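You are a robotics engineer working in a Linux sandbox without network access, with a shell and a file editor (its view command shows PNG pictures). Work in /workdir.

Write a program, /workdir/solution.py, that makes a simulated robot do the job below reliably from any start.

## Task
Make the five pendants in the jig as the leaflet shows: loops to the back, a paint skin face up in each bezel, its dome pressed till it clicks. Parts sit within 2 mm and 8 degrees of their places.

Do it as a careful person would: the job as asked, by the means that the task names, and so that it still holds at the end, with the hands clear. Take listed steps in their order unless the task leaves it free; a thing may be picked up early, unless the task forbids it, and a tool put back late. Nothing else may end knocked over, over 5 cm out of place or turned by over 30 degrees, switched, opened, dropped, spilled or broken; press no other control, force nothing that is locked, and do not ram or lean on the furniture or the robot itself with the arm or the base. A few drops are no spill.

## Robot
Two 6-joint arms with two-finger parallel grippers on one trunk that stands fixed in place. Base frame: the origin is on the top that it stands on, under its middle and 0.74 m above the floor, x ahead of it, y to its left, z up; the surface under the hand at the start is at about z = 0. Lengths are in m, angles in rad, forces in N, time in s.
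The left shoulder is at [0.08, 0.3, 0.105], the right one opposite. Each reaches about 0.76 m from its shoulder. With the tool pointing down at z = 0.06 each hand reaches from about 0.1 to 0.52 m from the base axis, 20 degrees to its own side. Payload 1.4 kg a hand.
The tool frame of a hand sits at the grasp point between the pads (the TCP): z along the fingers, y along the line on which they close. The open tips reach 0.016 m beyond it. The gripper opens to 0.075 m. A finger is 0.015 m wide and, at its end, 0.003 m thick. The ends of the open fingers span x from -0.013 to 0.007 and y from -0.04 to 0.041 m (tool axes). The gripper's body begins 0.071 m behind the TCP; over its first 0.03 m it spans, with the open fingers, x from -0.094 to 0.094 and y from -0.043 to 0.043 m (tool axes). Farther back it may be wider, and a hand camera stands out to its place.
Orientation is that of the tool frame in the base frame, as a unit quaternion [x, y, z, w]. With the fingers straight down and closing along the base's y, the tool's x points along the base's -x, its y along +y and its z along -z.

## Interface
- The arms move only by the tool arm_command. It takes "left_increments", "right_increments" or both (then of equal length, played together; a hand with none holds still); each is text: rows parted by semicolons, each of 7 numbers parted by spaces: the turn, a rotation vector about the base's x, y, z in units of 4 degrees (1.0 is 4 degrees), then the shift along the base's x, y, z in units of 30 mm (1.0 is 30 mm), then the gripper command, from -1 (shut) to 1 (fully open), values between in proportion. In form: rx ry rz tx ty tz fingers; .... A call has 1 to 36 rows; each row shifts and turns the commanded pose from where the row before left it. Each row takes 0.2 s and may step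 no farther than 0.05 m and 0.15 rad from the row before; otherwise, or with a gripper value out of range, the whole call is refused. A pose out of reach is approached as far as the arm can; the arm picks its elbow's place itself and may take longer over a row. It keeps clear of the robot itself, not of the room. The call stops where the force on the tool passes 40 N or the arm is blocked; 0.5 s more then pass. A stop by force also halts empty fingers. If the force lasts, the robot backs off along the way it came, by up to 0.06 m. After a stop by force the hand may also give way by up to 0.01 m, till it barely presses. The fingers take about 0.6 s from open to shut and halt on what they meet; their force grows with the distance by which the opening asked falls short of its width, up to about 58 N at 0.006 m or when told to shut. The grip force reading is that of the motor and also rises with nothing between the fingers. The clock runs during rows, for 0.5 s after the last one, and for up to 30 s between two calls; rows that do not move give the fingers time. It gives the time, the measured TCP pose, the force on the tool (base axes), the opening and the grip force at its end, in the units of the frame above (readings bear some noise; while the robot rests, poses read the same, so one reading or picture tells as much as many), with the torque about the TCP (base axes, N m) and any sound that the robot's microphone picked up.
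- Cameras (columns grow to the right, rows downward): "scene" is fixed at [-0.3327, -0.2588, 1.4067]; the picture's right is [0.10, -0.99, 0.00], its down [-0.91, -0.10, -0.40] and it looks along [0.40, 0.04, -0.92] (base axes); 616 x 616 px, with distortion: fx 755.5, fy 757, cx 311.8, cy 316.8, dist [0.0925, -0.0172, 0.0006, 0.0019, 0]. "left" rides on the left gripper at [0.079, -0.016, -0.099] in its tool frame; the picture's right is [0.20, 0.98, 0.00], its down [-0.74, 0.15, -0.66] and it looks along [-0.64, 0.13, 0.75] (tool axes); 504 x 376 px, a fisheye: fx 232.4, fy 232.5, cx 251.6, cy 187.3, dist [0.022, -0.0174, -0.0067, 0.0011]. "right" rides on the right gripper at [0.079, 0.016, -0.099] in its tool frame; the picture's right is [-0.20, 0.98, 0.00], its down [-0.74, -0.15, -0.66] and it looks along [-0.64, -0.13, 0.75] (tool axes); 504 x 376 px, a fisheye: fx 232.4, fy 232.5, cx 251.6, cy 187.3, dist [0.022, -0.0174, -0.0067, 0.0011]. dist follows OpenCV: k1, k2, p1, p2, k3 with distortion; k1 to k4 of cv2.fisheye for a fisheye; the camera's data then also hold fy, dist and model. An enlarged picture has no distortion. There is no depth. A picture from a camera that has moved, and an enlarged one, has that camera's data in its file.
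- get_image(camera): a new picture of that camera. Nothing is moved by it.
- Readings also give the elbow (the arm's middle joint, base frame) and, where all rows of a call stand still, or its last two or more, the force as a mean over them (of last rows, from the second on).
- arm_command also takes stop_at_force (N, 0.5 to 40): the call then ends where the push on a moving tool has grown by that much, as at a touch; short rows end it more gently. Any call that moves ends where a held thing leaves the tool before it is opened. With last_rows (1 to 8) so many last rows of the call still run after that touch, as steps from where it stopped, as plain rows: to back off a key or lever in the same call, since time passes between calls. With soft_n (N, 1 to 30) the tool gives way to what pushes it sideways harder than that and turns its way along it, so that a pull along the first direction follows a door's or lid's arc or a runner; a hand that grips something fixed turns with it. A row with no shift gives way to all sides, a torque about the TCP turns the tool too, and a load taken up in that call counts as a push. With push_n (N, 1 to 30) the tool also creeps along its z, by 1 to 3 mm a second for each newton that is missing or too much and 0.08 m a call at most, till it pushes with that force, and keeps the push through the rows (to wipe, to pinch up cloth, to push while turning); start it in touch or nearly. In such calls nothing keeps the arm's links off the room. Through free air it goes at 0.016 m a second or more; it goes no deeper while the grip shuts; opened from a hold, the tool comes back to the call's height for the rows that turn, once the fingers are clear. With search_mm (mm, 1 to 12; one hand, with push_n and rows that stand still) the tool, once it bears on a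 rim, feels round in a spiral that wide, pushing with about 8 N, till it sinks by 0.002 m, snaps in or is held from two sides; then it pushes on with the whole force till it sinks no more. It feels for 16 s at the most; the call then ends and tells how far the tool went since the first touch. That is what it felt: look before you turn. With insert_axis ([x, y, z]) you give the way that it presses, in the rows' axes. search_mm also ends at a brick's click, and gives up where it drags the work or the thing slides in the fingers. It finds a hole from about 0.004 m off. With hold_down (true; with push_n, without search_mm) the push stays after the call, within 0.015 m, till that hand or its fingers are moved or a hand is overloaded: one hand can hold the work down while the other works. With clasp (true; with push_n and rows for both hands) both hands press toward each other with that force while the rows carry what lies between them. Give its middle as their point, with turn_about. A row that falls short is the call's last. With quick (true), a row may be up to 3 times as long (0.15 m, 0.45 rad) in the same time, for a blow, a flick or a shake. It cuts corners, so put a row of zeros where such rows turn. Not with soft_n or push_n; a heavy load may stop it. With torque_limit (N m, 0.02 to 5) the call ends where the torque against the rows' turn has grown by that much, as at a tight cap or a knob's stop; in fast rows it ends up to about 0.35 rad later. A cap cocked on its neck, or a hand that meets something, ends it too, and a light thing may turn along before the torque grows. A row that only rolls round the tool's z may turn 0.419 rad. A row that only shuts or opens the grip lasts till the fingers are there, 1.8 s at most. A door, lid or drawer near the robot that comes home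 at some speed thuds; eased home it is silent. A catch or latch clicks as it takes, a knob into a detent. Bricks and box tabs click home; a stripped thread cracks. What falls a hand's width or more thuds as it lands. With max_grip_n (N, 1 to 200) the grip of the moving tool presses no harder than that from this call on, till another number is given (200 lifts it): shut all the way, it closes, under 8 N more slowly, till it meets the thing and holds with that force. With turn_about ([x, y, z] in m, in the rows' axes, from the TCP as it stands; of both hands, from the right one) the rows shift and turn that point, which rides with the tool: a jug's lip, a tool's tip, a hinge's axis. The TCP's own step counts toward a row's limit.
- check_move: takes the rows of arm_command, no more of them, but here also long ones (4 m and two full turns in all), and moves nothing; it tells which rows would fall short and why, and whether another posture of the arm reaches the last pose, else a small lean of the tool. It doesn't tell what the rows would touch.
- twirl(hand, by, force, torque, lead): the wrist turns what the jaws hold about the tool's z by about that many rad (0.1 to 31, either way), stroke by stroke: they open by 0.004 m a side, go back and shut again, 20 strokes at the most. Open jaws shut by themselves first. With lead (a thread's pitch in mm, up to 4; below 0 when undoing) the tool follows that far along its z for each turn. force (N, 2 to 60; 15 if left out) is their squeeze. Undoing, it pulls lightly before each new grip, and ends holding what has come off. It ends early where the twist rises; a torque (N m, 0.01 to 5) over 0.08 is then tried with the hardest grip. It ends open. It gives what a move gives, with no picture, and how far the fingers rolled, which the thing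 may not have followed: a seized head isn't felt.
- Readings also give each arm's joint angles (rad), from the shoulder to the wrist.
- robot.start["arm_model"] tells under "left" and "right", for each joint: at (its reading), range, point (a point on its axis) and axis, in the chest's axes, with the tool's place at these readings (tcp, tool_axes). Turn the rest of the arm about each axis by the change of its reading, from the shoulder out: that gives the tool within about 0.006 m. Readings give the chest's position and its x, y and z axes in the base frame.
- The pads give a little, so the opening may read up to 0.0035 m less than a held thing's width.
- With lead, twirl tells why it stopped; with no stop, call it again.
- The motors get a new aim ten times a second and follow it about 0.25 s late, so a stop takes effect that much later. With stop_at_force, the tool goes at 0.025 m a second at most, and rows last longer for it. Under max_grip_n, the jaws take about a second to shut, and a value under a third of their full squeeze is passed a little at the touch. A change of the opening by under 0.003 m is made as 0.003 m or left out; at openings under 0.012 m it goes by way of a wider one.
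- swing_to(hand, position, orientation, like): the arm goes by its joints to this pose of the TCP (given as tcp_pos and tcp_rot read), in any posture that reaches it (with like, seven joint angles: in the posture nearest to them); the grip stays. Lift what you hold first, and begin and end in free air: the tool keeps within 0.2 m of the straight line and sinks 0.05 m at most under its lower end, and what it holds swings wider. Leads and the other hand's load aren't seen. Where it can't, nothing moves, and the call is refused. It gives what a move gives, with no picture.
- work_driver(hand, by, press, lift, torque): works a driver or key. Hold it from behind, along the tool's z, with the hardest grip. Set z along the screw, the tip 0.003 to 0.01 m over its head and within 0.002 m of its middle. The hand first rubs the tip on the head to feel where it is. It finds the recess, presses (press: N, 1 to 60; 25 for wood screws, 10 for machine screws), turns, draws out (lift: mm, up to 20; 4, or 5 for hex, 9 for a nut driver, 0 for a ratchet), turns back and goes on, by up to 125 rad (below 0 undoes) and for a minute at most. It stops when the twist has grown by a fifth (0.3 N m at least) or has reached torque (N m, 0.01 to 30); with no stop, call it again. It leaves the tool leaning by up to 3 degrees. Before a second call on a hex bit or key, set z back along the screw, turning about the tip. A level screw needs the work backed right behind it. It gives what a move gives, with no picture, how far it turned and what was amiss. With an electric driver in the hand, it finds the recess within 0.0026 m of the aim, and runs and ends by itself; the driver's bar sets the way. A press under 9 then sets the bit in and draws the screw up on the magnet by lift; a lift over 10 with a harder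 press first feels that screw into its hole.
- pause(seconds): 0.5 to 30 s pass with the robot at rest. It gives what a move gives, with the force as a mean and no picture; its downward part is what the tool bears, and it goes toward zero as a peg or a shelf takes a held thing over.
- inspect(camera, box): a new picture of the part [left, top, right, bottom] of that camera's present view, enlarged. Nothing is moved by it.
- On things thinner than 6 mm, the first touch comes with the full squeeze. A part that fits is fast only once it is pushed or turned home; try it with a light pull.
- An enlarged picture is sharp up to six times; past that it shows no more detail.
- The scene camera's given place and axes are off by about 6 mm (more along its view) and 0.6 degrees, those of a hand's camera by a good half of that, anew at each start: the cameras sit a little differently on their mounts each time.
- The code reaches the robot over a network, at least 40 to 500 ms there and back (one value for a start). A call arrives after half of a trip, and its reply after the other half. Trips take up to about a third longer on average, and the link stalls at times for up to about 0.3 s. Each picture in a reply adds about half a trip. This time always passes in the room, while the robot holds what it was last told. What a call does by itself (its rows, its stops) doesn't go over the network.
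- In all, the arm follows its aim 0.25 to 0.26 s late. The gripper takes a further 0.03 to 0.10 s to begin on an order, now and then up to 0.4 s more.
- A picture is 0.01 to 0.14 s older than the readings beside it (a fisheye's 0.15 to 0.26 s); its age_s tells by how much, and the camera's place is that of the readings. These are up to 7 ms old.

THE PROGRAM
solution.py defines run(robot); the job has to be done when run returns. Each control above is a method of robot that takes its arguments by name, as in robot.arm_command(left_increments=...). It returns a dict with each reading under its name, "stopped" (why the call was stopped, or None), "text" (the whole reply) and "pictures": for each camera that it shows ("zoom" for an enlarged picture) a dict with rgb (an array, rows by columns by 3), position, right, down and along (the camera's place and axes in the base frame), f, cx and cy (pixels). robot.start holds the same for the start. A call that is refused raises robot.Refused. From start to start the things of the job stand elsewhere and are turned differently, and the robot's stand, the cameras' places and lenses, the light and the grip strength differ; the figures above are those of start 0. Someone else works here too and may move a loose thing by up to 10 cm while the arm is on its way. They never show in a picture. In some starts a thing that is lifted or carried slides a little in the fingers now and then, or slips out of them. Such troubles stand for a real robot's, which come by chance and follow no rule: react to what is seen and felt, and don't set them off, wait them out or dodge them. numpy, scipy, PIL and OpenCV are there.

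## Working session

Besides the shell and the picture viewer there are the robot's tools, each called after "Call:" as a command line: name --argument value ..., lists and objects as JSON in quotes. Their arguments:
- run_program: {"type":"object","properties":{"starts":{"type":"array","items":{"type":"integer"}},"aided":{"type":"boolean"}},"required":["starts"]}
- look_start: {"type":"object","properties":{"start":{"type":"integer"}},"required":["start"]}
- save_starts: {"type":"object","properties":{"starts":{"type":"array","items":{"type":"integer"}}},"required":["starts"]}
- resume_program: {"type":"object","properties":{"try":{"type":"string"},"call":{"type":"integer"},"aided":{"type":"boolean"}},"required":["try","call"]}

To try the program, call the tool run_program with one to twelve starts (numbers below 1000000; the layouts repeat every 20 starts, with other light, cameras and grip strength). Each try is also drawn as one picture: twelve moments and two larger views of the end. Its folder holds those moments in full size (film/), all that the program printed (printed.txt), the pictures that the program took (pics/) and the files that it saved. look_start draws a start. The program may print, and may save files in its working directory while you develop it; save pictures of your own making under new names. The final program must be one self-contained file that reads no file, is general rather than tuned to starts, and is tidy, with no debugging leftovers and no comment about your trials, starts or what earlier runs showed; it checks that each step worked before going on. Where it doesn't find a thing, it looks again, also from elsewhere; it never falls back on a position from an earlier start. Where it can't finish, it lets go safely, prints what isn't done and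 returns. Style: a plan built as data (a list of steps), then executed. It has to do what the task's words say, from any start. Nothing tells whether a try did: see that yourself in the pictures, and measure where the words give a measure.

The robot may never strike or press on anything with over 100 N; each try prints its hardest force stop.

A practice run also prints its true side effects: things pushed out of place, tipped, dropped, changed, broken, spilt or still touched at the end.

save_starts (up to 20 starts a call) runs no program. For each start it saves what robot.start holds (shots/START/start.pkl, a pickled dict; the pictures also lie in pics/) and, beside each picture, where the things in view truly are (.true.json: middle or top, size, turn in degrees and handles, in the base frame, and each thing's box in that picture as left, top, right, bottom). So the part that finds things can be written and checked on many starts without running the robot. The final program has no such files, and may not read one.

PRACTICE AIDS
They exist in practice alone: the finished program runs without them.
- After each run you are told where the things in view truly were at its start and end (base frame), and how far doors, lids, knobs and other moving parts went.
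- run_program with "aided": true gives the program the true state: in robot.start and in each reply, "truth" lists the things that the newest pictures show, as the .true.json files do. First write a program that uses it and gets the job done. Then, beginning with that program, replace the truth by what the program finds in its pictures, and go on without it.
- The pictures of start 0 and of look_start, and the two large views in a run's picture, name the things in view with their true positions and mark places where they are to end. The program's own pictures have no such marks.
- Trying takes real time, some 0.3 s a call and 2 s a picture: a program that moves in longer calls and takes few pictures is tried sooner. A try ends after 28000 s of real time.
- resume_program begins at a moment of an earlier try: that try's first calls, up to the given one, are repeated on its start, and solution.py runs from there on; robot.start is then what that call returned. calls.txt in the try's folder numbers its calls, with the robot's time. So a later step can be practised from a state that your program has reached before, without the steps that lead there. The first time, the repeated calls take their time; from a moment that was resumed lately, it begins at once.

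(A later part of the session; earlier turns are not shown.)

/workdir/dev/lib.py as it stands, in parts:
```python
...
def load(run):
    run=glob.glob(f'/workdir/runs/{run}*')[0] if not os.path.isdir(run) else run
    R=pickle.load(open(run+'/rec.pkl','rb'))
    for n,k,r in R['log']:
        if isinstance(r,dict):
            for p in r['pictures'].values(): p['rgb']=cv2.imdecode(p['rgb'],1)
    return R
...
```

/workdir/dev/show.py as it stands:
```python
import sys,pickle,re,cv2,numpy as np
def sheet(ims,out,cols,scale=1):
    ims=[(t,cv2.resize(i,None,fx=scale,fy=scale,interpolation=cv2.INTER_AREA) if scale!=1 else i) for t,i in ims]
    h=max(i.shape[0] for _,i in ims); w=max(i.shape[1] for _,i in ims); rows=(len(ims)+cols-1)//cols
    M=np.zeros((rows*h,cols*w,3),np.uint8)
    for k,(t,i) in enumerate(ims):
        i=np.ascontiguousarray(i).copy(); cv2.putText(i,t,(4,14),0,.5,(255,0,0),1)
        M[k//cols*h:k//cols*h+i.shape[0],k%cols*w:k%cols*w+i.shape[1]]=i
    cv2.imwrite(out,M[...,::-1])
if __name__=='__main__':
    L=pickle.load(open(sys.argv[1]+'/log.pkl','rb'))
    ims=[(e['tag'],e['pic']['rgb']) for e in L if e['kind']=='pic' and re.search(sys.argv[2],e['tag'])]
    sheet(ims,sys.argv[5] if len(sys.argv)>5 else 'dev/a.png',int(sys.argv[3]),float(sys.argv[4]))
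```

```bash
cd /workdir; sed -n 291,560p src/f_work.py; cat src/g_plan.py
```

```text
        if fixture.distance(part.place) < 40 * MM:
            self.register(arm, fixture)
        if not self.sight(arm, part, (1, 10, 10, 1.5), 24 * MM, LEVELS):
            self.doubt(part)
        return not part.missing

    def suits(self, part, most):
        """Fits the chosen grip to the part as it was last measured; tells whether it still serves."""
        arm, chosen = self.carry[:2]
        grip = self.grip_on(part, part.place, self.obstacles(part), *chosen[:3])
        self.carry = self.carry._replace(grip=grip)
        goal = part.place @ grip.hand
        return (grip.cost <= most and abs(yaw_of(inv(arm.hand) @ goal)) < 20 * DEG
                and self.reaches(arm, goal, ROOM / 5))

    def pick(self, part, attempt):
        def look():
            if not self.sight(arm, part, (0.7, 3, 3, 1.5), 5 * MM):
                raise Trouble(f"the {part.name} is not where it was")

        arm, grip = self.carry[:2]
        arm.open_to(part.width(grip.turn) + 2 * grip.spare)
        above = max(other.solid()[:, 2].max() for other in [part, *self.contents(part)]) + 4 * MM
        above -= (part.place @ grip.hand)[2, 3]
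        self.steer(arm, lambda: raised(part.place @ grip.hand, above), look, grip.spare / 2, 3 * MM)
        self.steer(arm, lambda: part.place @ grip.hand, look, 1.2 * MM, 0.9 * MM, 0.15 * (1 + attempt))
        arm.grip()
        if arm.opening > part.width(grip.turn) + 2 * MM:
            self.let_go(arm)
            self.doubt(part)
            raise Trouble(f"the fingers meet something wider than the {part.name}")
        part.set(part.place, arm)
        part.local[0, 3] = 0
        part.done.clear()
        arm.rise(HOVER + 5 * MM)
        self.check_grip(arm, part)
        turn = 20 * DEG if grip.cost <= NEAT else 50 * DEG
        if not self.locate(arm.view(part.solid(8)), part, (1.5, 3, 0.8, 1.5), 4 * MM, turn=turn):
            raise Trouble(f"the {part.name} cannot be made out in the hand")

    def fetch(self, part, attempt):
        """Finds a part and picks it up in a grip that suits where it goes next."""
        search, costs = self.search(part), [NEAT, AWKWARD, BLOCKED, np.inf]
        while costs:
            if part.missing:
                next(search)
            self.carry = self.choose(part)
            if self.carry is None:
                if self.level(part.place) == POST_TOP:
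                    break
                self.doubt(part)
            elif self.approach(part) and self.suits(part, costs.pop(0)):
                return self.pick(part, attempt)
        raise Trouble(f"no grip suits the {part.name}")

    def check_grip(self, arm, part):
        if not arm.holds():
            raise Trouble(f"the {part.name} has slipped out of the hand")

    def follow(self, picture, part):
        """Measures a held part again if it has slid in the fingers; a dome is too faint for that."""
        if part.kind == "dome":
            return
        unmoved = fit(picture, part.model, part.place, spread(0.1, 0.1, 0.1, 0.05), 0.4 * MM).support > FAIR
        if not unmoved and not self.locate(picture, part, (2, 3, 1, 2), 6 * MM):
            raise Trouble(f"the {part.name} cannot be made out in the hand")

    # Placing

    def look_at_nest(self, arm, part):
        """Measures the hand against the nest and against the bezel in it; gives the picture."""
        picture = self.view_nest(arm, part)
        bezel, bare = self.bezel(part), picture.hidden.copy()
        if part is not bezel:
            self.mask(picture, [other for other in self.known(bezel) if other.kind != "dome"])
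            found = fit(picture, bezel.model, levelled(bezel.place, JIG_TOP), spread(0.2, 1, 0.5, 0.1), 2 * MM)
            if found.support < LIKELY:
                raise Trouble(f"the {bezel.name} cannot be made out in its nest")
            bezel.set(found.pose)
            picture.hidden = bare
        return picture

    def put(self, part):
        """Carries the held part to its seat or post and lets go of it there."""
        arm, _, spin, fixture, post = self.carry
        handling = HANDLING[part.kind]
        barrier, least = (handling.barrier, handling.drop) if post is None else (0, 1.7 * MM)

        def rest():
            return (self.seat(part) if post is None else fixture.place @ post) @ pose(yaw=spin)

        def goal(height=None):
            if height is None:
                height = max(least, barrier + 1.3 * MM - tip_corners(inv(part.local), arm.opening)[:, 2].min())
            return raised(rest(), height) @ inv(part.local)

        def look(widely=False):
            self.check_grip(arm, part)
            if widely or post is not None:
                self.follow(arm.view(part.solid(8)), part)
                if not self.register(arm, fixture):
                    raise Trouble(f"the {arm.side} hand cannot make out the {fixture.name}")
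            else:
                self.follow(self.look_at_nest(arm, part), part)
            if tilt_of(goal()) > 35 * DEG or arm.margin(goal()) < 0.03:
                raise Trouble(f"the {part.name} sits too far askew in the hand")

        arm.lower(goal(barrier + 20 * MM))
        look(widely=True)
        self.steer(arm, lambda: goal(barrier + 6 * MM), look, 1.5 * MM, 2.5 * MM)
        self.steer(arm, goal, look, handling.across if post is None else 1.5 * MM, 1.4 * MM)
        self.release(part, rest())
        self.let_go(arm)

    def let_go(self, arm):
        arm.grip(arm.opening + 12 * MM)
        arm.rise(HOVER)

    def set_aside(self, part):
        """Lays the held part down on a free spot of the table."""
        arm = part.on
        spots = [arm.station(bearing * DEG, radius, 0) for bearing in range(-85, 86, 5)
                 for radius in (0.2, 0.23, 0.26, 0.29, 0.32, 0.35)]
        free = [spot for spot in spots
                if spot[0, 3] < self.jig.place[0, 3] + 0.08 and np.linalg.norm(spot[:2, 3]) > 0.2
                and all(apart(other.place, spot) > 70 * MM for other in self.known(part))]
        spot = max(free, key=lambda spot: min(self.nearest_fixture(spot).distance(spot), 45 * MM)
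                   - 0.01 * apart(spot, self.jig.place))
        low = apply(inv(arm.hand), part.solid())[:, 2].min()
        for height in (10 * MM, 1 * MM):
            arm.lower(raised(spot, height - min(low, 0)))
        self.release(part, levelled(part.place, 0))
        self.let_go(arm)

    # Checking and mending

    def visit(self, part):
        """Brings an open hand over a part's nest; gives its arm."""
        place = levelled(self.seat(self.bezel(part))) @ pose(z=RIM)
        arm, hand = self.stance(place, (0, 30, -30))
        arm.open_to(55 * MM)
        arm.lower(raised(place @ hand, HOVER))
        if not self.register(arm, self.jig):
            raise Trouble(f"the {arm.side} hand cannot make out the jig")
        return arm

    def is_seated(self, arm, part, slack=1.0):
        """Looks whether a part lies in its seat, and notes where it is."""
        picture = self.look_at_nest(arm, part)
        bezel, seat = self.bezel(part), self.seat(part)
        if (part.kind == "skin" and self.lies_flat(picture, part)
                or part.kind == "dome" and self.is_glazed(picture, bezel)):
            part.set(seat, bezel)
            part.missing = False
            return True
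        part.set(levelled(part.place, seat[2, 3]), self.jig)
        if part.kind == "dome":
            self.mask_others(picture, part)
        sigma = (0.5, 3, 2, 0.3) if part is bezel else (3, 3, 2, 2)
        part.missing = not self.locate(picture, part, sigma, 20 * MM, [JIG_TOP + RIM])
        miss = inv(seat) @ part.place
        if (part is not bezel or part.missing or np.linalg.norm(miss[:2, 3]) > slack * 1.2 * MM
                or abs(yaw_of(miss)) > slack * 4 * DEG or tilt_of(miss) > 4 * DEG or miss[2, 3] > 1.8 * MM):
            return False
        part.set(levelled(part.place, JIG_TOP))
        return True

    def tuck(self, part, turns):
        """Closes the fingers on a part just above its bezel's rim, so that an edge resting there slips in."""
        def rim():
            return levelled(self.bezel(part).place, JIG_TOP + RIM + 2.5 * MM)

        arm, hand = self.stance(rim(), turns)
        width = part.width(yaw_of(hand))
        arm.open_to(width + 22 * MM)
        arm.lower(raised(rim() @ hand, HOVER))
        self.register(arm, self.jig)
        for height, across, up in ((14 * MM, 3 * MM, 3 * MM), (0, 0.7 * MM, 0.6 * MM)):
            self.steer(arm, lambda: raised(rim() @ hand, height), lambda: self.look_at_nest(arm, part), across, up)
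        arm.grip(width + 0.5 * MM)
        self.let_go(arm)
        return arm

    def settles(self, arm, part, slack):
        """Whether a part that was let go at its nest is seated, if need be after tucking it in."""
        if self.is_seated(arm, part, slack):
            return True
        for turns in ((0,), (90, -90)):
            astray = part.kind != "dome" if part.missing else apart(part.place, self.seat(part)) > 8 * MM
            if part.kind == "bezel" or astray:
                break
            if self.is_seated(self.tuck(part, turns), part, slack):
                return True
        return False

    def back_off(self):
        """Takes the hands straight up out of the work, and notes a part that has slipped out."""
        for arm in self.away:
            arm.play([raised(arm.aim, max(arm.CARRY_HEIGHT - arm.hand[2, 3], 0))] * 3)
        if self.held() and not self.held().on.holds():
            part = self.held()
            self.release(part, part.place)
            part.missing = True

    def clear_away(self):
        """Puts down what is still held and parks the hands."""
        try:
            if self.held():
                self.set_aside(self.held())
            self.make_room(None)
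        except Trouble as trouble:
            print(f"The hands are not parked: {trouble}.")

    # The steps

    def seat_part(self, part, attempt):
        """Brings a part into its seat, by way of a post if need be."""
        slack = min(1 + 0.15 * attempt, 1.6)
        if part.on is not None and part is not self.held() and apart(part.place, self.seat(part)) < 30 * MM:
            if self.settles(self.visit(part), part, slack):
                return
        for _ in range(3):
            if part is not self.held():
                self.fetch(part, attempt)
            self.put(part)
            if self.carry.post is None and self.settles(self.carry.arm, part, slack):
                return
            if self.carry.post is None:
                break
        raise Trouble(f"the {part.name} did not come to rest in its seat")

    def press(self, dome, attempt):
        """Presses a dome with the shut fingertips till it clicks."""
        def top():
            return levelled(self.seat(dome)) @ pose(z=HEIGHTS["dome"] + 7 * MM)

        if attempt > 1:
            self.tuck(dome, (0,) if attempt % 2 else (90, -90))
        arm, hand = self.stance(top(), (0, 30, -30))
        arm.grip()
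        arm.lower(raised(top() @ hand, 12 * MM))
        if attempt:
            self.register(arm, self.jig)
        self.look_at_nest(arm, dome)
        self.steer(arm, lambda: top() @ hand, lambda: self.look_at_nest(arm, dome), 1.2 * MM, 2.5 * MM)
        heard = arm.push_down(36 if attempt else 28)
        arm.rise(HOVER)
        if not re.search("snap|click", heard):
            dome.done.clear()
            raise Trouble(f"the {dome.name} did not click")

    def check(self, bezel, attempt):
        """Looks whether a finished pendant still sits well in its nest."""
        if not self.is_seated(self.visit(bezel), bezel, min(1.2 + 0.15 * attempt, 1.7)):
            bezel.done.clear()
            raise Trouble(f"the {bezel.name} has shifted in its nest")


# ------------------------------------------------------------------ the plan

Step = namedtuple("Step", "stage action part")
ACTIONS = {"seat": Worker.seat_part, "press": Worker.press, "check": Worker.check}
STAGES = (("bezel", ["seat"]), ("skin", ["seat"]), ("dome", ["seat", "press"]), ("bezel", ["check"]))
ROUNDS, TRIES = 3, 3


def make_plan(worker):
    """The leaflet's steps.  Within a stage the parts nearest to the jig go first, which frees their posts."""
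    def distance(part):
        return np.inf if part.missing else apart(part.place, worker.jig.place)

    return [Step(stage, action, part)
            for stage, (kind, actions) in enumerate(STAGES)
            for part in sorted((part for part in worker.parts if part.kind == kind), key=distance)
            for action in actions]


def undone(plan):
    return [step for step in plan if step.action not in step.part.done]


def next_step(plan, failures, held):
    """Of the earliest stage, the step for the part in the hand or else the one whose turn it is."""
    first = {}
    for step in undone(plan):
        first.setdefault(step.part.pendant, step)
    ready = [step for step in first.values() if failures[step] < ROUNDS * TRIES]
    return min(ready, key=lambda step: (step.stage, step.part is not held, failures[step] // TRIES), default=None)


def execute(worker, plan):
    """Works through the plan.  After a round of failed tries, a step starts afresh from its bezel."""
    failures = Counter()
    while step := next_step(plan, failures, worker.held()):
        try:
            if worker.held() and (worker.held() is not step.part or failures[step] % TRIES == 0):
                worker.set_aside(worker.held())
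            ACTIONS[step.action](worker, step.part, failures[step])
            step.part.done.add(step.action)
        except (Trouble, worker.robot.Refused) as trouble:
            print(f"To {step.action} the {step.part.name}: {trouble}.")
            worker.back_off()
            failures[step] += 1
            if failures[step] % TRIES == 0:
                worker.bezel(step.part).done.clear()


def run(robot):
    worker = Worker(robot)
    try:
        worker.survey()
    except Trouble as trouble:
        print(f"No pendant is made: {trouble}.")
        return
    plan = make_plan(worker)
    execute(worker, plan)
    worker.clear_away()
    for step in undone(plan):
        print(f"Not done: {step.action} the {step.part.name}.")
```

```bash
cd /workdir; cat dev/v.py; cat dev/lib.py; cat dev/x8.py; cat dev/trace.py; cat dev/t.sh
```

```text
"""v.py RUN i,j,.. [cols scale]: pictures of these calls with the best fits saved by replay.py"""
from lib import *
run=sys.argv[1]; idx=[int(x) for x in sys.argv[2].split(',')]; cols=int(sys.argv[3]) if sys.argv[3:] else 4; scale=float(sys.argv[4]) if sys.argv[4:] else .75
R=pickle.load(open(glob.glob(f'/workdir/runs/{run}*')[0]+'/rec.pkl','rb')); TR=fits(run) if os.path.exists(f'/workdir/runs/{run}/fits.pkl') else []
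S={'ro':ROUND,'ov':OVAL,'sq':SQUARE}; ims=[]
for i in idx:
    d=dict(list(R['log'][i][2]['pictures'].values())[0]); d['rgb']=cv2.imdecode(d['rgb'],1); p=Picture(d); im=d['rgb'].copy(); best={}
    for t in TR:
        if t['i']==i and t['name'][2]=='-' and t['support']>best.get(t['name'],{'support':0})['support']+.04: best[t['name']]=t
    for t in TR:
        if t['i']==i and t.get('chosen'): best[t['name']]=t
    for n,t in enumerate(best.values()):
        p.camera=t['camera']; p.hidden=np.frombuffer(zlib.decompress(t['hidden']),np.uint8).reshape(p.hidden.shape)
        if 'raw' not in sys.argv:
          for u in seen_edges(p,part_model(t['name'][3:],S[t['name'][:2]]),t['pose'])[1]: cv2.circle(im,tuple((u+.5).astype(int).tolist()),1,[(0,255,255),(255,0,0),(0,255,0)][n%3],-1)
    ims.append((str(i),im))
sheet(ims,'/workdir/dev/a.png',cols,scale)
import sys,glob,pickle,json,time,os; sys.path.insert(0,'/workdir/dev')
for _f in sorted(glob.glob('/workdir/src/*.py')): exec(compile(open(_f).read(),_f,'exec'))
from show import sheet
def draw(p,items,k=1,mask=True):
    im=p.rgb.copy()
    if mask: im[p.hidden>0]=im[p.hidden>0]*[.8,.8,1]+[0,0,30]
    im=cv2.resize(np.clip(im,0,255).astype(np.uint8),None,fx=k,fy=k,interpolation=cv2.INTER_CUBIC)
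    for n,(m,T) in enumerate(items):
        for u in seen_edges(p,m,T)[1]: cv2.circle(im,tuple(((u+.5)*k).astype(int).tolist()),0 if k<2 else 1,[(0,255,255),(255,0,0),(0,255,0),(255,0,255)][n%4],-1)
    return im
def six(T): d=untwist(T); return '[%5.1f %5.1f %5.1f | %6.2f %6.2f %6.2f]'%(*(d[:3]/DEG),*(d[3:]/MM))
def load(run):
    run=glob.glob(f'/workdir/runs/{run}*')[0] if not os.path.isdir(run) else run
    R=pickle.load(open(run+'/rec.pkl','rb'))
    for n,k,r in R['log']:
        if isinstance(r,dict):
            for p in r['pictures'].values(): p['rgb']=cv2.imdecode(p['rgb'],1)
    return R
def pics(R): return [(i,k['camera'],list(r['pictures'].values())[0]) for i,(n,k,r) in enumerate(R['log']) if isinstance(r,dict) and r['pictures']]
import zlib
def raw(run): return pickle.load(open(glob.glob(f'/workdir/runs/{run}*')[0]+'/rec.pkl','rb'))
def picture_of(R,i,t=None):
    d=dict(list(R['log'][i][2]['pictures'].values())[0]); d['rgb']=cv2.imdecode(d['rgb'],1); p=Picture(d)
    if t: p.camera=t['camera']; p.hidden=np.frombuffer(zlib.decompress(t['hidden']),np.uint8).reshape(p.hidden.shape).copy()
    return p
def fits(run): return pickle.load(open(f'/workdir/runs/{run}/fits.pkl','rb'))
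SH={'ro':ROUND,'ov':OVAL,'sq':SQUARE}

_put=Worker.put
def _bad_put(s,part):
    s.dropped=getattr(s,'dropped',set()); robot=s.robot
    rng=np.random.default_rng(int(abs(robot.start['left_tcp_pos'][0]*1e4+robot.start['right_tcp_pos'][1]*1e7))+s.parts.index(part))
    if part not in s.dropped and rng.random()<DROP:
        s.dropped.add(part); arm=part.on
        goal=(s.seat(part) if s.carry.post is None else s.carry.fixture.place@s.carry.post)@pose(yaw=s.carry.spin)@inv(part.local)
        route=arm.route(arm.corrected(goal,-1)); route=[arm.within_limits(p) for p in route+route[-1:]*2]; k=int(rng.integers(min(3,len(route)-3),len(route)-2)); route=route[:k+3]
        key,text=list(arm.rows(route).items())[0]; rows=text.split('; '); g=2*(arm.opening+4*MM)/FULL_OPENING-1
        rows=[r if i<k else ' '.join(r.split()[:6]+['%.4f'%g]) for i,r in enumerate(rows)]
        reply=robot.arm_command(**{key:'; '.join(rows)}); arm.note(reply); arm.aim=arm.read if reply['stopped'] else route[-1]; arm.grip()
        raise Trouble('DROPPED at %d/%d'%(k,len(route)))
    _put(s,part)
Worker.put=_bad_put
DROP=0.35

# ---- dev trace hooks
def _instrument(G,index,say):
    import sys,zlib
    TR=[]; ctx={}; inv=G['inv']; untwist=G['untwist']
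    def six(T): d=untwist(T); return '[%5.1f %5.1f %5.1f | %6.2f %6.2f %6.2f]'%(*(d[:3]*57.2958),*(d[3:]*1000))
    def mname(m):
        for k in G['HEIGHTS']:
            for s in ('ROUND','OVAL','SQUARE'):
                if m is G['part_model'](k,G[s]): return s.lower()[:2]+'-'+k
        return next((n for n,v in G.items() if v is m),'other')
    f0=G['fit']
    def fit_(p,m,guess,sigma,reach,start=None,**k):
        f=f0(p,m,guess,sigma,reach,start,**k); who=sys._getframe(1).f_code.co_name
        if who in('upright','aslant'): who='measure'
        TR.append(dict(i=index(),camera=p.camera,hidden=zlib.compress(p.hidden.tobytes(),1),name=mname(m),guess=guess,pose=f.pose,support=f.support,count=f.count,who=who,sigma=sigma))
        if who not in ('sightings','<genexpr>','notice_fixture','measure','seek'): say('   fit',mname(m),'%.2f/%d'%(f.support,f.count),six(inv(guess)@f.pose),who)
        return f
    G['fit']=fit_
    A=G['Arm']; l0=A.lower
    def lower(s,goal,*a,**k):
        l0(s,goal,*a,**k); say('lower',s.side[0],(goal[:3,3]*1000).round(1),six(inv(goal)@s.hand),'lag',(s.lag*1000).round(0).astype(int))
    A.lower=lower
    w0=G['within']
    def within(h,g,*a):
        r=w0(h,g,*a); say('within',six(inv(g)@h),r); return r
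    G['within']=within
    p0=A.play
    def play(s,poses,**k):
        r=p0(s,poses,**k); extra=[l for l in r['text'].split('\n') if not G['re'].match(r'(time_s|left_|right_|chest|\w+ joints allow)',l)]
        if extra or k: say('play',k,'w %.1f'%(s.opening*1000),'F',r[s.side+'_contact_force'],'z %.1f'%(s.hand[2,3]*1000),(r['stopped'] or '')[:70],' | '.join(e for e in extra if not e.startswith('stopped'))[:200])
        return r
    A.play=play
    W=G['Worker']; m0=W.measure
    def measure(s,picture,part,guess,*a,**k):
        n=len(TR); r=m0(s,picture,part,guess,*a,**k); T=[t for t in TR[n:] if t['name'][2]=='-'] or TR[n:]
        b=min(T,key=lambda t:abs(t['pose']-r.pose)[:3,3].sum()) if r.count else max(T,key=lambda t:t['support']); b['chosen']=True; fr=sys._getframe(1)
        say('   locate',b['name'],r.support>G['LIKELY'],'%.2f/%d'%(r.support,r.count),'x%d'%len(T),six(inv(guess)@r.pose),(fr.f_back if fr.f_code.co_name=='locate' else fr).f_code.co_name,'tilt %.0f z %.1f'%(G['tilt_of'](r.pose)*57.3,r.pose[2,3]*1000)); return r
    W.measure=measure
    F=G['Fixture']; k0=F.seek
    def seek(s,*a):
        n=len(TR); r=k0(s,*a); say('   fit',mname(s.model),'%.2f/%d'%(r.support,r.count),'x%d'%(len(TR)-n),six(inv(s.place)@r.pose) if r.count else '','register'); return r
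    F.seek=seek
    n0=W.notice
    def notice(s,*a,**k):
        m=[p for p in s.parts if p.missing]; n0(s,*a,**k); ctx['w']=s
        for p in m:
            if not p.missing: say('   noticed',p.name,(p.place[:3,3]*1000).round(),round(G['yaw_of'](p.place)*57.3),sys._getframe(1).f_code.co_name)
    W.notice=notice
    c0=W.choose
    def choose(s,part):
        c=c0(s,part); say('choose',part.name,'None' if c is None else '%s turn %.0f lean %d spare %.1f tips %.1f cost %.1f spin %.0f %s'%(c.arm.side,c.grip.turn*57.3,c.grip.lean,c.grip.spare*1000,c.grip.hand[2,3]*1000,c.grip.cost,c.spin*57.3,'seat' if c.post is None else 'POST')); return c
    W.choose=choose
    for n in ('approach','pick','put','is_seated','look_over','look_from_scene','tuck','set_aside','visit','press'):
        def mk(n,f):
            def g(s,*a,**k):
                ctx['w']=s; say('==',n,*[getattr(x,'name',getattr(x,'side','')) if not hasattr(x,'ndim') else (x[:2,3]*1000).round() for x in a]); r=f(s,*a,**k)
                if n=='is_seated': say('   ->',r,six(inv(s.seat(a[1]))@a[1].place))
                return r
            return g
        setattr(W,n,mk(n,getattr(W,n)))
    return TR,ctx
#!/bin/bash
# t.sh RUN lo hi: part of a trace
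awk -v a=$2 -v b=$3 '$1>=a && $1<=b' /workdir/runs/$1/trace.txt | sed 's/  */ /g' | cut -c1-${4:-150}
```

```bash
cd /workdir; grep -n "" runs/026_start33/trace.txt | sed -n 1,110p | cut -c1-200
```

```text
1:4    noticed clear oval dome [ 238. -608.   15.] -114 notice_parts
2:4    noticed clear round dome [ 145. -653.   15.] -90 notice_parts
3:4    noticed clear square dome [ 168. -585.   15.] -102 notice_parts
4:5    noticed blue round skin [277.  98.  15.] -90 notice_parts
5:5    noticed purple square skin [279. -43.  15.] -79 notice_parts
6:5    noticed green oval skin [278.  28.  15.] -95 notice_parts
7:5    noticed gold square bezel [204.  27.  15.] -101 notice_parts
8:5    noticed copper oval bezel [203.  97.  15.] -96 notice_parts
9:5    noticed gold round bezel [ 206. -114.   15.] -81 notice_parts
10:5    noticed silver square bezel [205. -43.  15.] -82 notice_parts
11:5    noticed silver round bezel [ 280. -113.   15.] -85 notice_parts
12:5 == look_over [ 233. -497.]
13:9    fit BOARD 0.99/189 x1 [  0.0  -0.7  -3.7 |  -7.10  -2.34   4.05] register
14:10    noticed orange square skin [ 261. -535.   15.] -103 notice_parts
15:10    noticed pink round skin [ 281. -468.   15.] -90 notice_parts
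16:10    noticed clear square dome [ 211. -446.   15.] -103 notice_parts
17:10    noticed clear round dome [ 190. -513.   15.] -90 notice_parts
18:11 choose silver round bezel right turn 0 lean 0 spare 7.0 tips 4.5 cost 0.0 spin 0 seat
19:11 == approach silver round bezel
20:13 lower r [ 280.3 -112.7   46. ] [  0.4   0.7  -0.1 |  -2.27  -0.73   3.81] lag [-4 14  0 -1  6 -6]
21:14    fit BOARD 0.99/138 x1 [ -1.1   1.1   0.3 |  -4.81  -1.45   1.50] register
22:15    locate ro-bezel True 0.88/231 x1 [ -0.1  -0.2  -0.4 |  -0.35  -0.37  -1.35] sight tilt 0 z 13.6
23:15 == pick silver round bezel 
24:16 lower r [ 280.  -108.3   26.7] [ -0.4  -0.4  -0.1 |   0.02  -0.18  -0.33] lag [-4 10  4 -5  5 -7]
25:17    locate ro-bezel True 0.88/232 x1 [  0.1  -0.1   0.2 |  -0.16  -0.14   0.27] sight tilt 0 z 13.9
26:17 within [ -0.5  -0.2  -0.3 |   0.19  -0.03  -0.60] True
27:18 lower r [ 279.9 -108.2   18.4] [ -0.1  -0.1   0.0 |   0.34  -0.45   0.08] lag [-4  9  4 -7  4 -7]
28:19    locate ro-bezel True 0.81/232 x2 [ -0.0   0.0  -0.1 |  -0.31  -0.30  -0.09] sight tilt 0 z 13.8
29:19 within [ -0.1  -0.1   0.1 |   0.64  -0.15   0.18] True
30:20 play {'max_grip_n': 15} w 40.3 F [-0.7, 0.1, 1.0] z 17.7  
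31:22    locate ro-bezel True 0.80/210 x3 [  0.2  -0.6   0.2 |   0.10   0.26  -0.39] pick tilt 2 z 33.6
32:22 == put silver round bezel
33:23 play {} w 19.8 F [1.1, -0.2, 0.1] z 63.2 stopped in row 7 (right hand): the held thing left the tool; the comma 
34:23 PRINT To seat the silver round bezel: the right arm was halted: stopped in row 7 (right hand): the held thing left the tool; the commanded pose is now the measured one.
35:24 == look_over [ 260. -226.]
36:26    fit JIG_AND_PLATE 0.89/768 x1 [ -0.3  -0.0   0.5 |  -3.49  -0.32  -0.51] register
37:27    locate ro-bezel True 0.68/224 x41 [ -8.4  18.5 -52.2 | -82.41  26.46 -13.33] notice_stray tilt 20 z 6.7
38:27    noticed silver round bezel [ 273. -140.    7.] -133 notice_stray
39:28 choose silver round bezel right turn 45 lean 0 spare 7.0 tips 4.5 cost 0.0 spin 0 seat
40:28 == approach silver round bezel
41:30 lower r [ 272.9 -141.7   46. ] [  0.1   0.3   0.0 |  -0.62   1.05   0.32] lag [-2  8  6 -5  9 -6]
42:31    fit BOARD 0.91/183 x39 [ -1.1   0.1  -0.4 |  -0.32   0.95   2.77] register
43:32    locate ro-bezel True 0.60/230 x54 [  1.0   2.4  -3.6 |  -1.30   1.35  -0.63] sight tilt 20 z 6.0
44:32 == pick silver round bezel 
45:33 lower r [ 275.5 -141.5   25.6] [  0.1  -0.2  -0.0 |   0.25  -0.25   0.21] lag [-2  9  6 -5  8 -7]
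46:34    locate ro-bezel True 0.59/232 x15 [  0.0   0.3  -1.4 |  -0.04  -0.28  -0.06] sight tilt 21 z 6.0
47:34 within [ -0.1  -0.4   1.4 |   0.46  -0.04   0.27] True
48:35 lower r [ 275.3 -141.2   10.2] [ -0.3  -0.2  -0.3 |   0.10  -0.20   0.45] lag [-2  7  9 -9  7 -8]
49:36    locate ro-bezel True 0.59/232 x15 [  0.1   0.1   0.4 |   0.04  -0.01  -0.13] sight tilt 21 z 5.9
50:36 within [ -0.4  -0.2  -0.7 |   0.08  -0.16   0.57] True
51:37 play {'max_grip_n': 15} w 39.8 F [0.7, 0.4, 3.1] z 9.4  
52:39    locate ro-bezel True 0.60/199 x16 [  1.0  -0.7  -0.4 |  -0.17   0.26   0.00] pick tilt 19 z 27.0
53:39 == put silver round bezel
54:41 lower r [ 228.2 -343.2   45.1] [  0.1  -0.1   0.1 |  -0.15   0.12  -0.90] lag [-3 10  4 -4  8 -6]
55:42    fit ro-bezel 0.59/199 [  0.0   0.0  -0.0 |  -0.00   0.02   0.01] follow
56:42    locate ro-bezel True 0.62/194 x16 [  0.0   0.3  -3.7 |  -0.11   0.10  -0.15] follow tilt 0 z 39.8
57:43    fit JIG_AND_PLATE 0.91/425 x1 [ -0.4  -2.0  -0.2 |   4.42   0.23  -3.06] register
58:44 lower r [ 228.4 -346.5   31.2] [ -0.3   0.2   0.0 |  -0.01  -0.25   0.06] lag [-3  7  6 -6  7 -6]
59:45    fit JIG 0.96/95 [  0.3   0.3   0.0 |  -0.33  -0.00  -0.57] view_nest
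60:45    fit ro-bezel 0.57/186 [ -0.0  -0.0  -0.0 |   0.06   0.00  -0.01] follow
61:45    locate ro-bezel True 0.63/191 x16 [  0.1  -0.1   1.4 |   0.04   0.09  -0.15] follow tilt 1 z 27.9
62:45 within [ -0.7   0.0   1.4 |   0.25  -0.36   1.06] True
63:46 lower r [ 228.2 -346.2   22.4] [  0.1   0.1   0.2 |  -0.11   0.24  -0.23] lag [-3  6  5 -6  8 -5]
64:47    fit JIG 0.97/78 [ -0.1  -0.0   0.1 |  -0.36  -0.08  -0.16] view_nest
65:47    fit ro-bezel 0.63/190 [ -0.0  -0.0   0.0 |  -0.01  -0.00  -0.01] follow
66:47    locate ro-bezel True 0.61/187 x16 [ -0.2  -0.1  -1.6 |  -0.04   0.00  -0.09] follow tilt 0 z 17.6
67:47 within [ -0.0   0.2  -1.5 |   0.07   0.04  -0.10] True
68:48 play {'max_grip_n': 15} w 52.0 F [0.1, 0.1, 0.5] z 22.1  
69:49 == is_seated right silver round bezel 
70:50    fit JIG 0.99/135 [ -0.0  -0.1  -0.1 |   0.09  -0.32   0.38] view_nest
71:50    locate ro-bezel True 0.62/231 x28 [ -0.2   0.0   7.8 |  -0.03  -0.27  -0.45] is_seated tilt 0 z 15.6
72:50    -> False [ -0.2   0.0   7.8 |  -0.03  -0.27  -0.45]
73:50 PRINT To seat the silver round bezel: the silver round bezel did not come to rest in its seat.
74:51 == visit silver round bezel
75:54 lower r [ 227.7 -346.1   50. ] [ -0.0  -0.3   0.0 |   0.66   0.36   0.62] lag [-5  5  9 -8  3 -6]
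76:55    fit JIG_AND_PLATE 0.92/665 x1 [  0.1  -0.2   0.1 |  -0.97   2.35   0.15] register
77:55 == is_seated right silver round bezel 
78:56    fit JIG 0.96/113 [  0.2   0.1   0.0 |  -0.19   0.42  -0.16] view_nest
79:56    locate ro-bezel True 0.59/230 x28 [ -0.4   0.1   1.2 |  -0.27  -0.13  -0.31] is_seated tilt 0 z 15.7
80:56    -> False [ -0.4   0.1   9.0 |  -0.27  -0.44  -0.31]
81:58 choose silver round bezel right turn 0 lean 0 spare 7.0 tips 6.0 cost 0.0 spin 0 seat
82:58 == approach silver round bezel
83:59 lower r [ 230.  -344.8   46.7] [ -0.0   0.0  -0.2 |  -0.33  -0.28  -0.62] lag [-5  5  8 -7  4 -7]
84:60    fit JIG_AND_PLATE 0.91/624 x1 [ -0.2  -0.2  -0.0 |   0.07  -1.19   0.05] register
85:61    locate ro-bezel True 0.59/231 x54 [  0.5  -0.0  -1.3 |  -0.02   0.82  -1.02] sight tilt 0 z 14.7
86:62 == pick silver round bezel 
87:63 lower r [ 229.6 -344.6   27.7] [  0.3   0.2   0.1 |   0.03   0.37  -0.37] lag [-3  6  6 -5  6 -5]
88:64    locate ro-bezel True 0.54/232 x15 [  0.1   0.1  -0.3 |   0.19  -0.22   0.23] sight tilt 0 z 14.9
89:64 within [  0.2   0.1   0.4 |  -0.17   0.59  -0.60] True
90:65 lower r [ 229.4 -344.8   21.9] [ -0.0  -0.1  -0.0 |  -0.05  -0.39   0.01] lag [-4  7  6 -5  5 -6]
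91:66    locate ro-bezel False 0.50/232 x15 [ -0.1   0.0   0.4 |   0.05  -0.07  -0.27] sight tilt 0 z 14.6
92:66 PRINT To seat the silver round bezel: the silver round bezel is not where it was.
93:68 choose gold round bezel right turn 0 lean 0 spare 7.0 tips 4.5 cost 0.0 spin 0 seat
94:68 == approach gold round bezel
95:70 lower r [ 207.2 -109.4   46. ] [ -0.2   0.3  -0.2 |   0.12  -0.22   0.87] lag [ 0 10  6 -8 10 -6]
96:71    fit BOARD 1.00/141 x1 [ -0.4   1.4   0.0 |  -1.27  -1.94   3.32] register
97:72    locate ro-bezel True 0.97/230 x1 [  0.2  -0.2  -0.1 |  -0.44  -0.15  -1.03] sight tilt 0 z 14.0
98:72 == pick gold round bezel 
99:73 lower r [ 205.3 -108.8   27.1] [  0.2  -0.0   0.1 |   1.02   0.17  -0.89] lag [ 1 11  3 -5  9 -5]
100:74    locate ro-bezel True 0.94/232 x1 [ -0.3   0.0  -0.0 |  -0.14  -0.00  -0.40] sight tilt 0 z 13.6
101:74 within [  0.5  -0.1   0.1 |   1.16   0.15  -0.49] True
102:75 lower r [ 205.3 -108.6   18.1] [ -0.1  -0.3   0.2 |  -0.11  -0.01  -0.47] lag [ 0  8  5 -6  7 -4]
103:76    locate ro-bezel True 0.94/232 x1 [  0.0  -0.1   0.1 |  -0.08  -0.16   0.23] sight tilt 0 z 13.8
104:76 within [ -0.1  -0.2   0.1 |  -0.02   0.16  -0.70] True
105:77 play {'max_grip_n': 15} w 40.3 F [-1.0, 0.5, 0.7] z 16.0  
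106:79    locate ro-bezel True 0.88/207 x1 [  0.2  -0.1   0.1 |   0.04  -0.26  -0.22] pick tilt 1 z 37.3
107:79 == put gold round bezel
108:81 lower r [ 230.  -216.9   43.2] [  0.1  -0.0  -0.2 |  -0.58   0.61   0.19] lag [ -3   8   6  -5   6 -10]
109:82    fit ro-bezel 0.88/207 [ -0.0   0.0   0.0 |  -0.03   0.01  -0.01] follow
110:83    fit JIG_AND_PLATE 0.90/515 x1 [ -0.6  -0.2   0.1 |  -1.14   0.01  -1.21] register
```

```bash
cd /workdir/dev; OMP_NUM_THREADS=1 python3 v.py 026_start33 15,27,32,39,50,56 3 0.9 raw
```

```text
(no output)
```

View /workdir/dev/a.png

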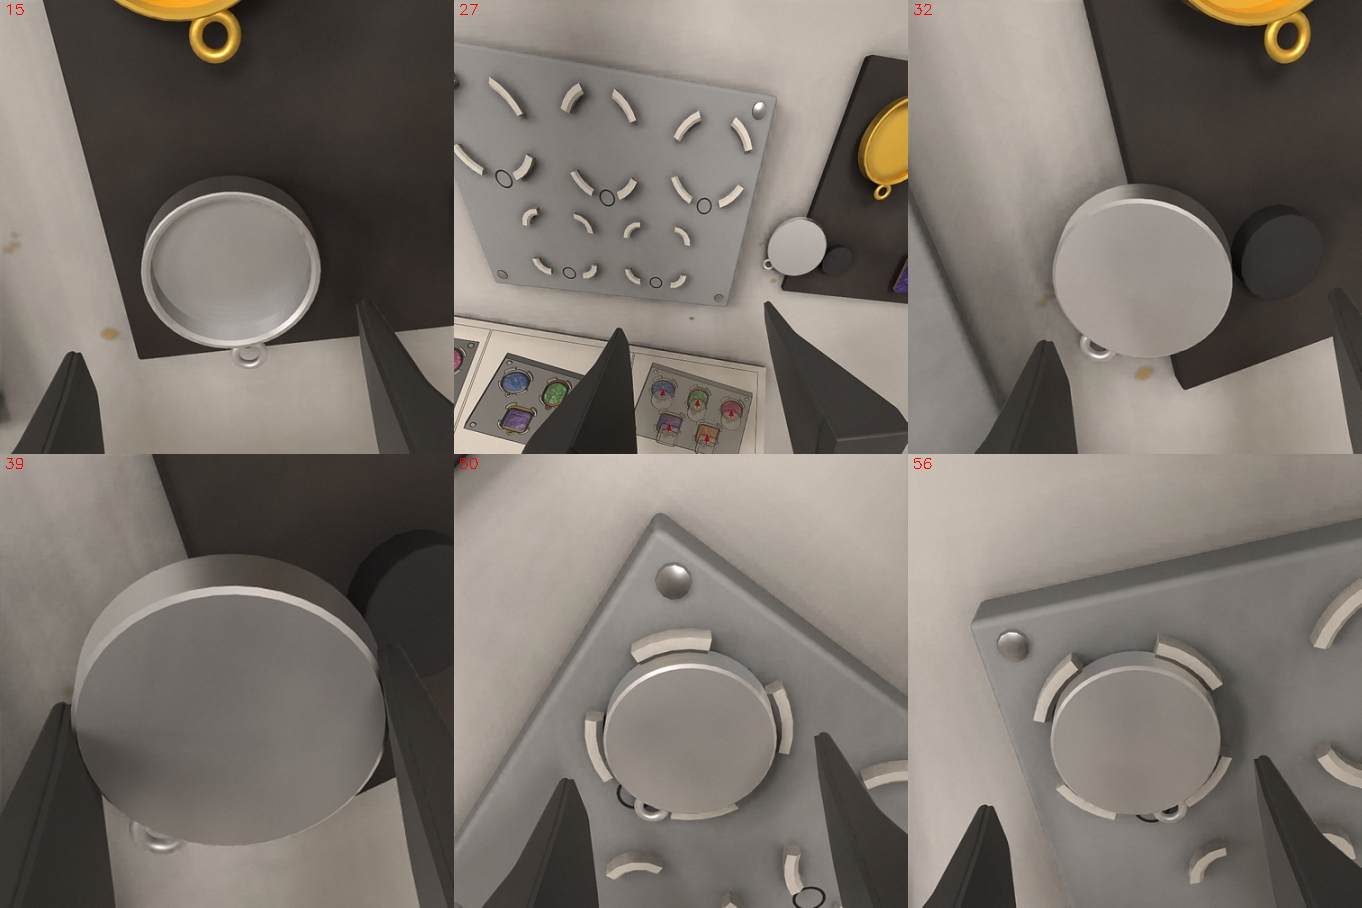

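```bash
cd /workdir/dev; cat show.py; python3 - <<'E'
import cv2,glob,numpy as np
from show import sheet
ims=[]
for s in (0,2,3,4,8,13,17,18):
    f=glob.glob(f'/workdir/shots/{s}/pics/*scene.png')[0]; ims.append((str(s),cv2.imread(f)[...,::-1].copy()))
sheet(ims,'a.png',4,0.7)
import pickle
S=pickle.load(open('/workdir/shots/0/start.pkl','rb')); m=S['arm_model']['right']; print(m)
E
```

```text
import sys,pickle,re,cv2,numpy as np
def sheet(ims,out,cols,scale=1):
    ims=[(t,cv2.resize(i,None,fx=scale,fy=scale,interpolation=cv2.INTER_AREA) if scale!=1 else i) for t,i in ims]
    h=max(i.shape[0] for _,i in ims); w=max(i.shape[1] for _,i in ims); rows=(len(ims)+cols-1)//cols
    M=np.zeros((rows*h,cols*w,3),np.uint8)
    for k,(t,i) in enumerate(ims):
        i=np.ascontiguousarray(i).copy(); cv2.putText(i,t,(4,14),0,.5,(255,0,0),1)
        M[k//cols*h:k//cols*h+i.shape[0],k%cols*w:k%cols*w+i.shape[1]]=i
    cv2.imwrite(out,M[...,::-1])
if __name__=='__main__':
    L=pickle.load(open(sys.argv[1]+'/log.pkl','rb'))
    ims=[(e['tag'],e['pic']['rgb']) for e in L if e['kind']=='pic' and re.search(sys.argv[2],e['tag'])]
    sheet(ims,sys.argv[5] if len(sys.argv)>5 else 'dev/a.png',int(sys.argv[3]),float(sys.argv[4]))
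{'at': [0.00716, 0.45867, 0.0, 1.2535, 1.44932, 1.56434, 0.011], 'range': [[-2.58309, 3.01942], [-1.53589, 2.05949], [0.0, 0.0], [0.03491, 3.05433], [-1.53589, 1.53589], [0.03491, 3.10669], [-2.05949, 2.05949]], 'point': [[0.06, -0.3, -0.0409], [0.08, -0.2998, 0.0], [0.08, -0.2998, 0.0], [0.1969, -0.299, 0.2367], [0.4479, -0.2972, 0.2616], [0.4859, -0.297, 0.1869], [0.4457, -0.297, 0.1523]], 'axis': [[0.0, 0.0, 1.0], [-0.0071, 1.0, 0.0], [0.0, 0.0, 0.0], [-0.0071, 1.0, 0.0], [-0.0071, 1.0, 0.0], [-0.9998, -0.0071, 0.0198], [-0.0199, 0.0064, -0.9998]], 'slides': [False, False, False, False, False, False, False], 'tcp': [0.3991, -0.296, 0.0222], 'tool_axes': [[-0.9998, 0.0039, 0.0199], [0.0041, 1.0, 0.0063], [-0.0199, 0.0064, -0.9998]]}
```

View /workdir/dev/a.png

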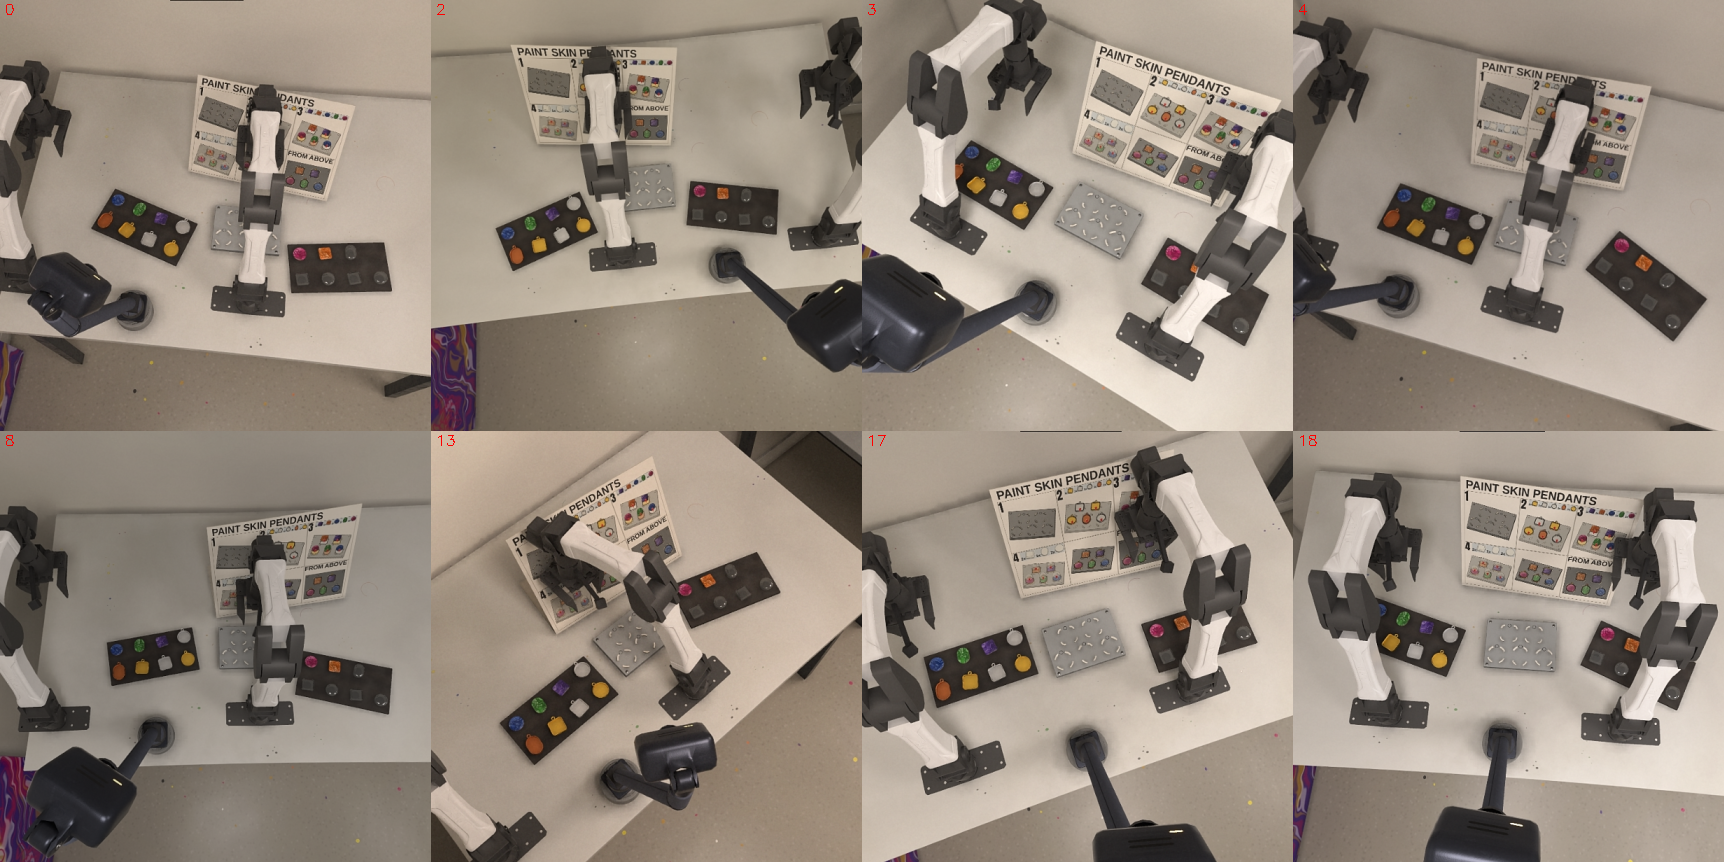

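```bash
cd /workdir; cat dev/build.py; cat dev/w.py; python3 - <<'E'
import json,glob
f=glob.glob('/workdir/shots/0/**/*scene*.true.json',recursive=True)[0]; T=json.load(open(f))
for t in (T if isinstance(T,list) else T.get('things',T)): print(str(t)[:200])
E
```

```text
import sys,glob
src=''.join(open(f).read() for f in sorted(glob.glob('/workdir/src/*.py')))
if sys.argv[1:]==['final']: out=src
else:
    for f in sys.argv[1:]: src+='\n'+open(f).read()
    out=src+'\n_SOURCE=%r\n'%src+open('/workdir/dev/trace.py').read()+open('/workdir/dev/rec.py').read()
compile(out,'solution','exec'); open('/workdir/solution.py','w').write(out); print(len(src.splitlines()),'lines')
"""w.py RUN:i,j .. cols scale: chosen fits; green = agreeing points, red = not"""
from lib import *
ims=[]; args=[a for a in sys.argv[1:] if ':' in a]; rest=[a for a in sys.argv[1:] if ':' not in a]
for a in args:
    run,idx=a.split(':'); R=raw(run); TR=fits(run)
    for i in map(int,idx.split(',')):
        T=[t for t in TR if t['i']==i and t['name'][2]=='-']; p=picture_of(R,i); im=cv2.resize(p.rgb.astype(np.uint8),None,fx=2,fy=2,interpolation=cv2.INTER_CUBIC); best={}
        for t in T:
            if t['name'] not in best or t.get('chosen'): best[t['name']]=t
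        allp=[]
        for t in best.values():
            p=picture_of(R,i,t); pts,px,n,s=seen_edges(p,part_model(t['name'][3:],SH[t['name'][:2]]),t['pose'])
            if not len(px): continue
            fin=max(.5,.08*MM/p.pixel_size(t['pose'][:3,3])); o,st=edge_steps(p,px,n,s,2.5*fin+2); ok=((abs(o)<2.5*fin)&(st>np.maximum(.4*st[:,:1],p.faint))).any(1); allp.append(px)
            for u,k in zip(px,ok): cv2.circle(im,tuple(((u+.5)*2).astype(int).tolist()),1,(0,255,0) if k else (255,0,0),-1)
        if allp:
            a=np.vstack(allp)*2; c=(a.min(0)+a.max(0))/2; h=int(np.ptp(a,axis=0).max()*.65); im=cv2.getRectSubPix(im,(2*h,2*h),tuple(c.tolist()))
        ims.append((f'{run[-7:]} {i}',cv2.resize(im,(600,600),interpolation=cv2.INTER_AREA if im.shape[0]>600 else cv2.INTER_CUBIC)))
sheet(ims,'/workdir/dev/a.png',int(rest[0]),float(rest[1]))
{'name': 'round bezel', 'centre': [0.184, -0.075, 0.02], 'size': [0.041, 0.049, 0.009], 'yaw': -101.0, 'tilt': 0, 'foot_top_z': [0.015, 0.024], 'box': [234, 343, 255, 367]}
{'name': 'round paint skin', 'centre': [0.204, -0.432, 0.016], 'size': [0.036, 0.036, 0.003], 'yaw': -93.0, 'tilt': 0, 'foot_top_z': [0.015, 0.018], 'box': [418, 353, 437, 371]}
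{'name': 'oval bezel', 'centre': [0.253, 0.122, 0.02], 'size': [0.035, 0.055, 0.009], 'yaw': -115.0, 'tilt': 0, 'foot_top_z': [0.015, 0.024], 'box': [139, 302, 161, 327]}
{'name': 'oval paint skin', 'centre': [0.296, 0.034, 0.016], 'size': [0.03, 0.042, 0.003], 'yaw': -114.0, 'tilt': 0, 'foot_top_z': [0.015, 0.018], 'box': [190, 290, 209, 308]}
{'name': 'round bezel', 'centre': [0.254, -0.1, 0.02], 'size': [0.041, 0.049, 0.009], 'yaw': -105.0, 'tilt': 0, 'foot_top_z': [0.015, 0.024], 'box': [251, 312, 272, 336]}
{'name': 'round paint skin', 'centre': [0.319, 0.1, 0.016], 'size': [0.036, 0.036, 0.003], 'yaw': -109.0, 'tilt': 0, 'foot_top_z': [0.015, 0.018], 'box': [160, 278, 178, 294]}
{'name': 'square bezel', 'centre': [0.207, -0.009, 0.02], 'size': [0.038, 0.046, 0.009], 'yaw': -102.0, 'tilt': 0, 'foot_top_z': [0.015, 0.024], 'box': [201, 330, 224, 354]}
{'name': 'square paint skin', 'centre': [0.213, -0.501, 0.016], 'size': [0.033, 0.033, 0.003], 'yaw': -78.0, 'tilt': 0, 'foot_top_z': [0.015, 0.018], 'box': [454, 354, 474, 371]}
{'name': 'square bezel', 'centre': [0.229, 0.056, 0.02], 'size': [0.038, 0.046, 0.009], 'yaw': -121.0, 'tilt': 0, 'foot_top_z': [0.015, 0.024], 'box': [169, 317, 194, 341]}
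{'name': 'square paint skin', 'centre': [0.273, -0.032, 0.016], 'size': [0.033, 0.033, 0.003], 'yaw': -99.0, 'tilt': 0, 'foot_top_z': [0.015, 0.018], 'box': [220, 303, 240, 321]}
{'name': 'round glass dome', 'centre': [0.139, -0.51, 0.021], 'size': [0.036, 0.036, 0.012], 'yaw': -91.0, 'tilt': 0, 'foot_top_z': [0.015, 0.027], 'box': [459, 389, 479, 408]}
{'name': 'oval glass dome', 'centre': [0.222, -0.571, 0.021], 'size': [0.03, 0.042, 0.012], 'yaw': -87.0, 'tilt': 0, 'foot_top_z': [0.015, 0.027], 'box': [492, 350, 510, 372]}
{'name': 'round glass dome', 'centre': [0.157, -0.649, 0.021], 'size': [0.036, 0.036, 0.012], 'yaw': -83.0, 'tilt': 0, 'foot_top_z': [0.015, 0.027], 'box': [533, 387, 554, 406]}
{'name': 'square glass dome', 'centre': [0.131, -0.441, 0.021], 'size': [0.033, 0.033, 0.012], 'yaw': -79.0, 'tilt': 0, 'foot_top_z': [0.015, 0.027], 'box': [423, 389, 441, 408]}
{'name': 'square glass dome', 'centre': [0.148, -0.58, 0.021], 'size': [0.033, 0.033, 0.012], 'yaw': -75.0, 'tilt': 0, 'foot_top_z': [0.015, 0.027], 'box': [495, 388, 517, 407]}
{'name': 'leaflet', 'centre': [0.506, -0.311, 0.133], 'size': [0.42, 0.193, 0.265], 'yaw': -98.0, 'tilt': 0, 'foot_top_z': [0.0, 0.265], 'box': [269, 104, 509, 288]}
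```

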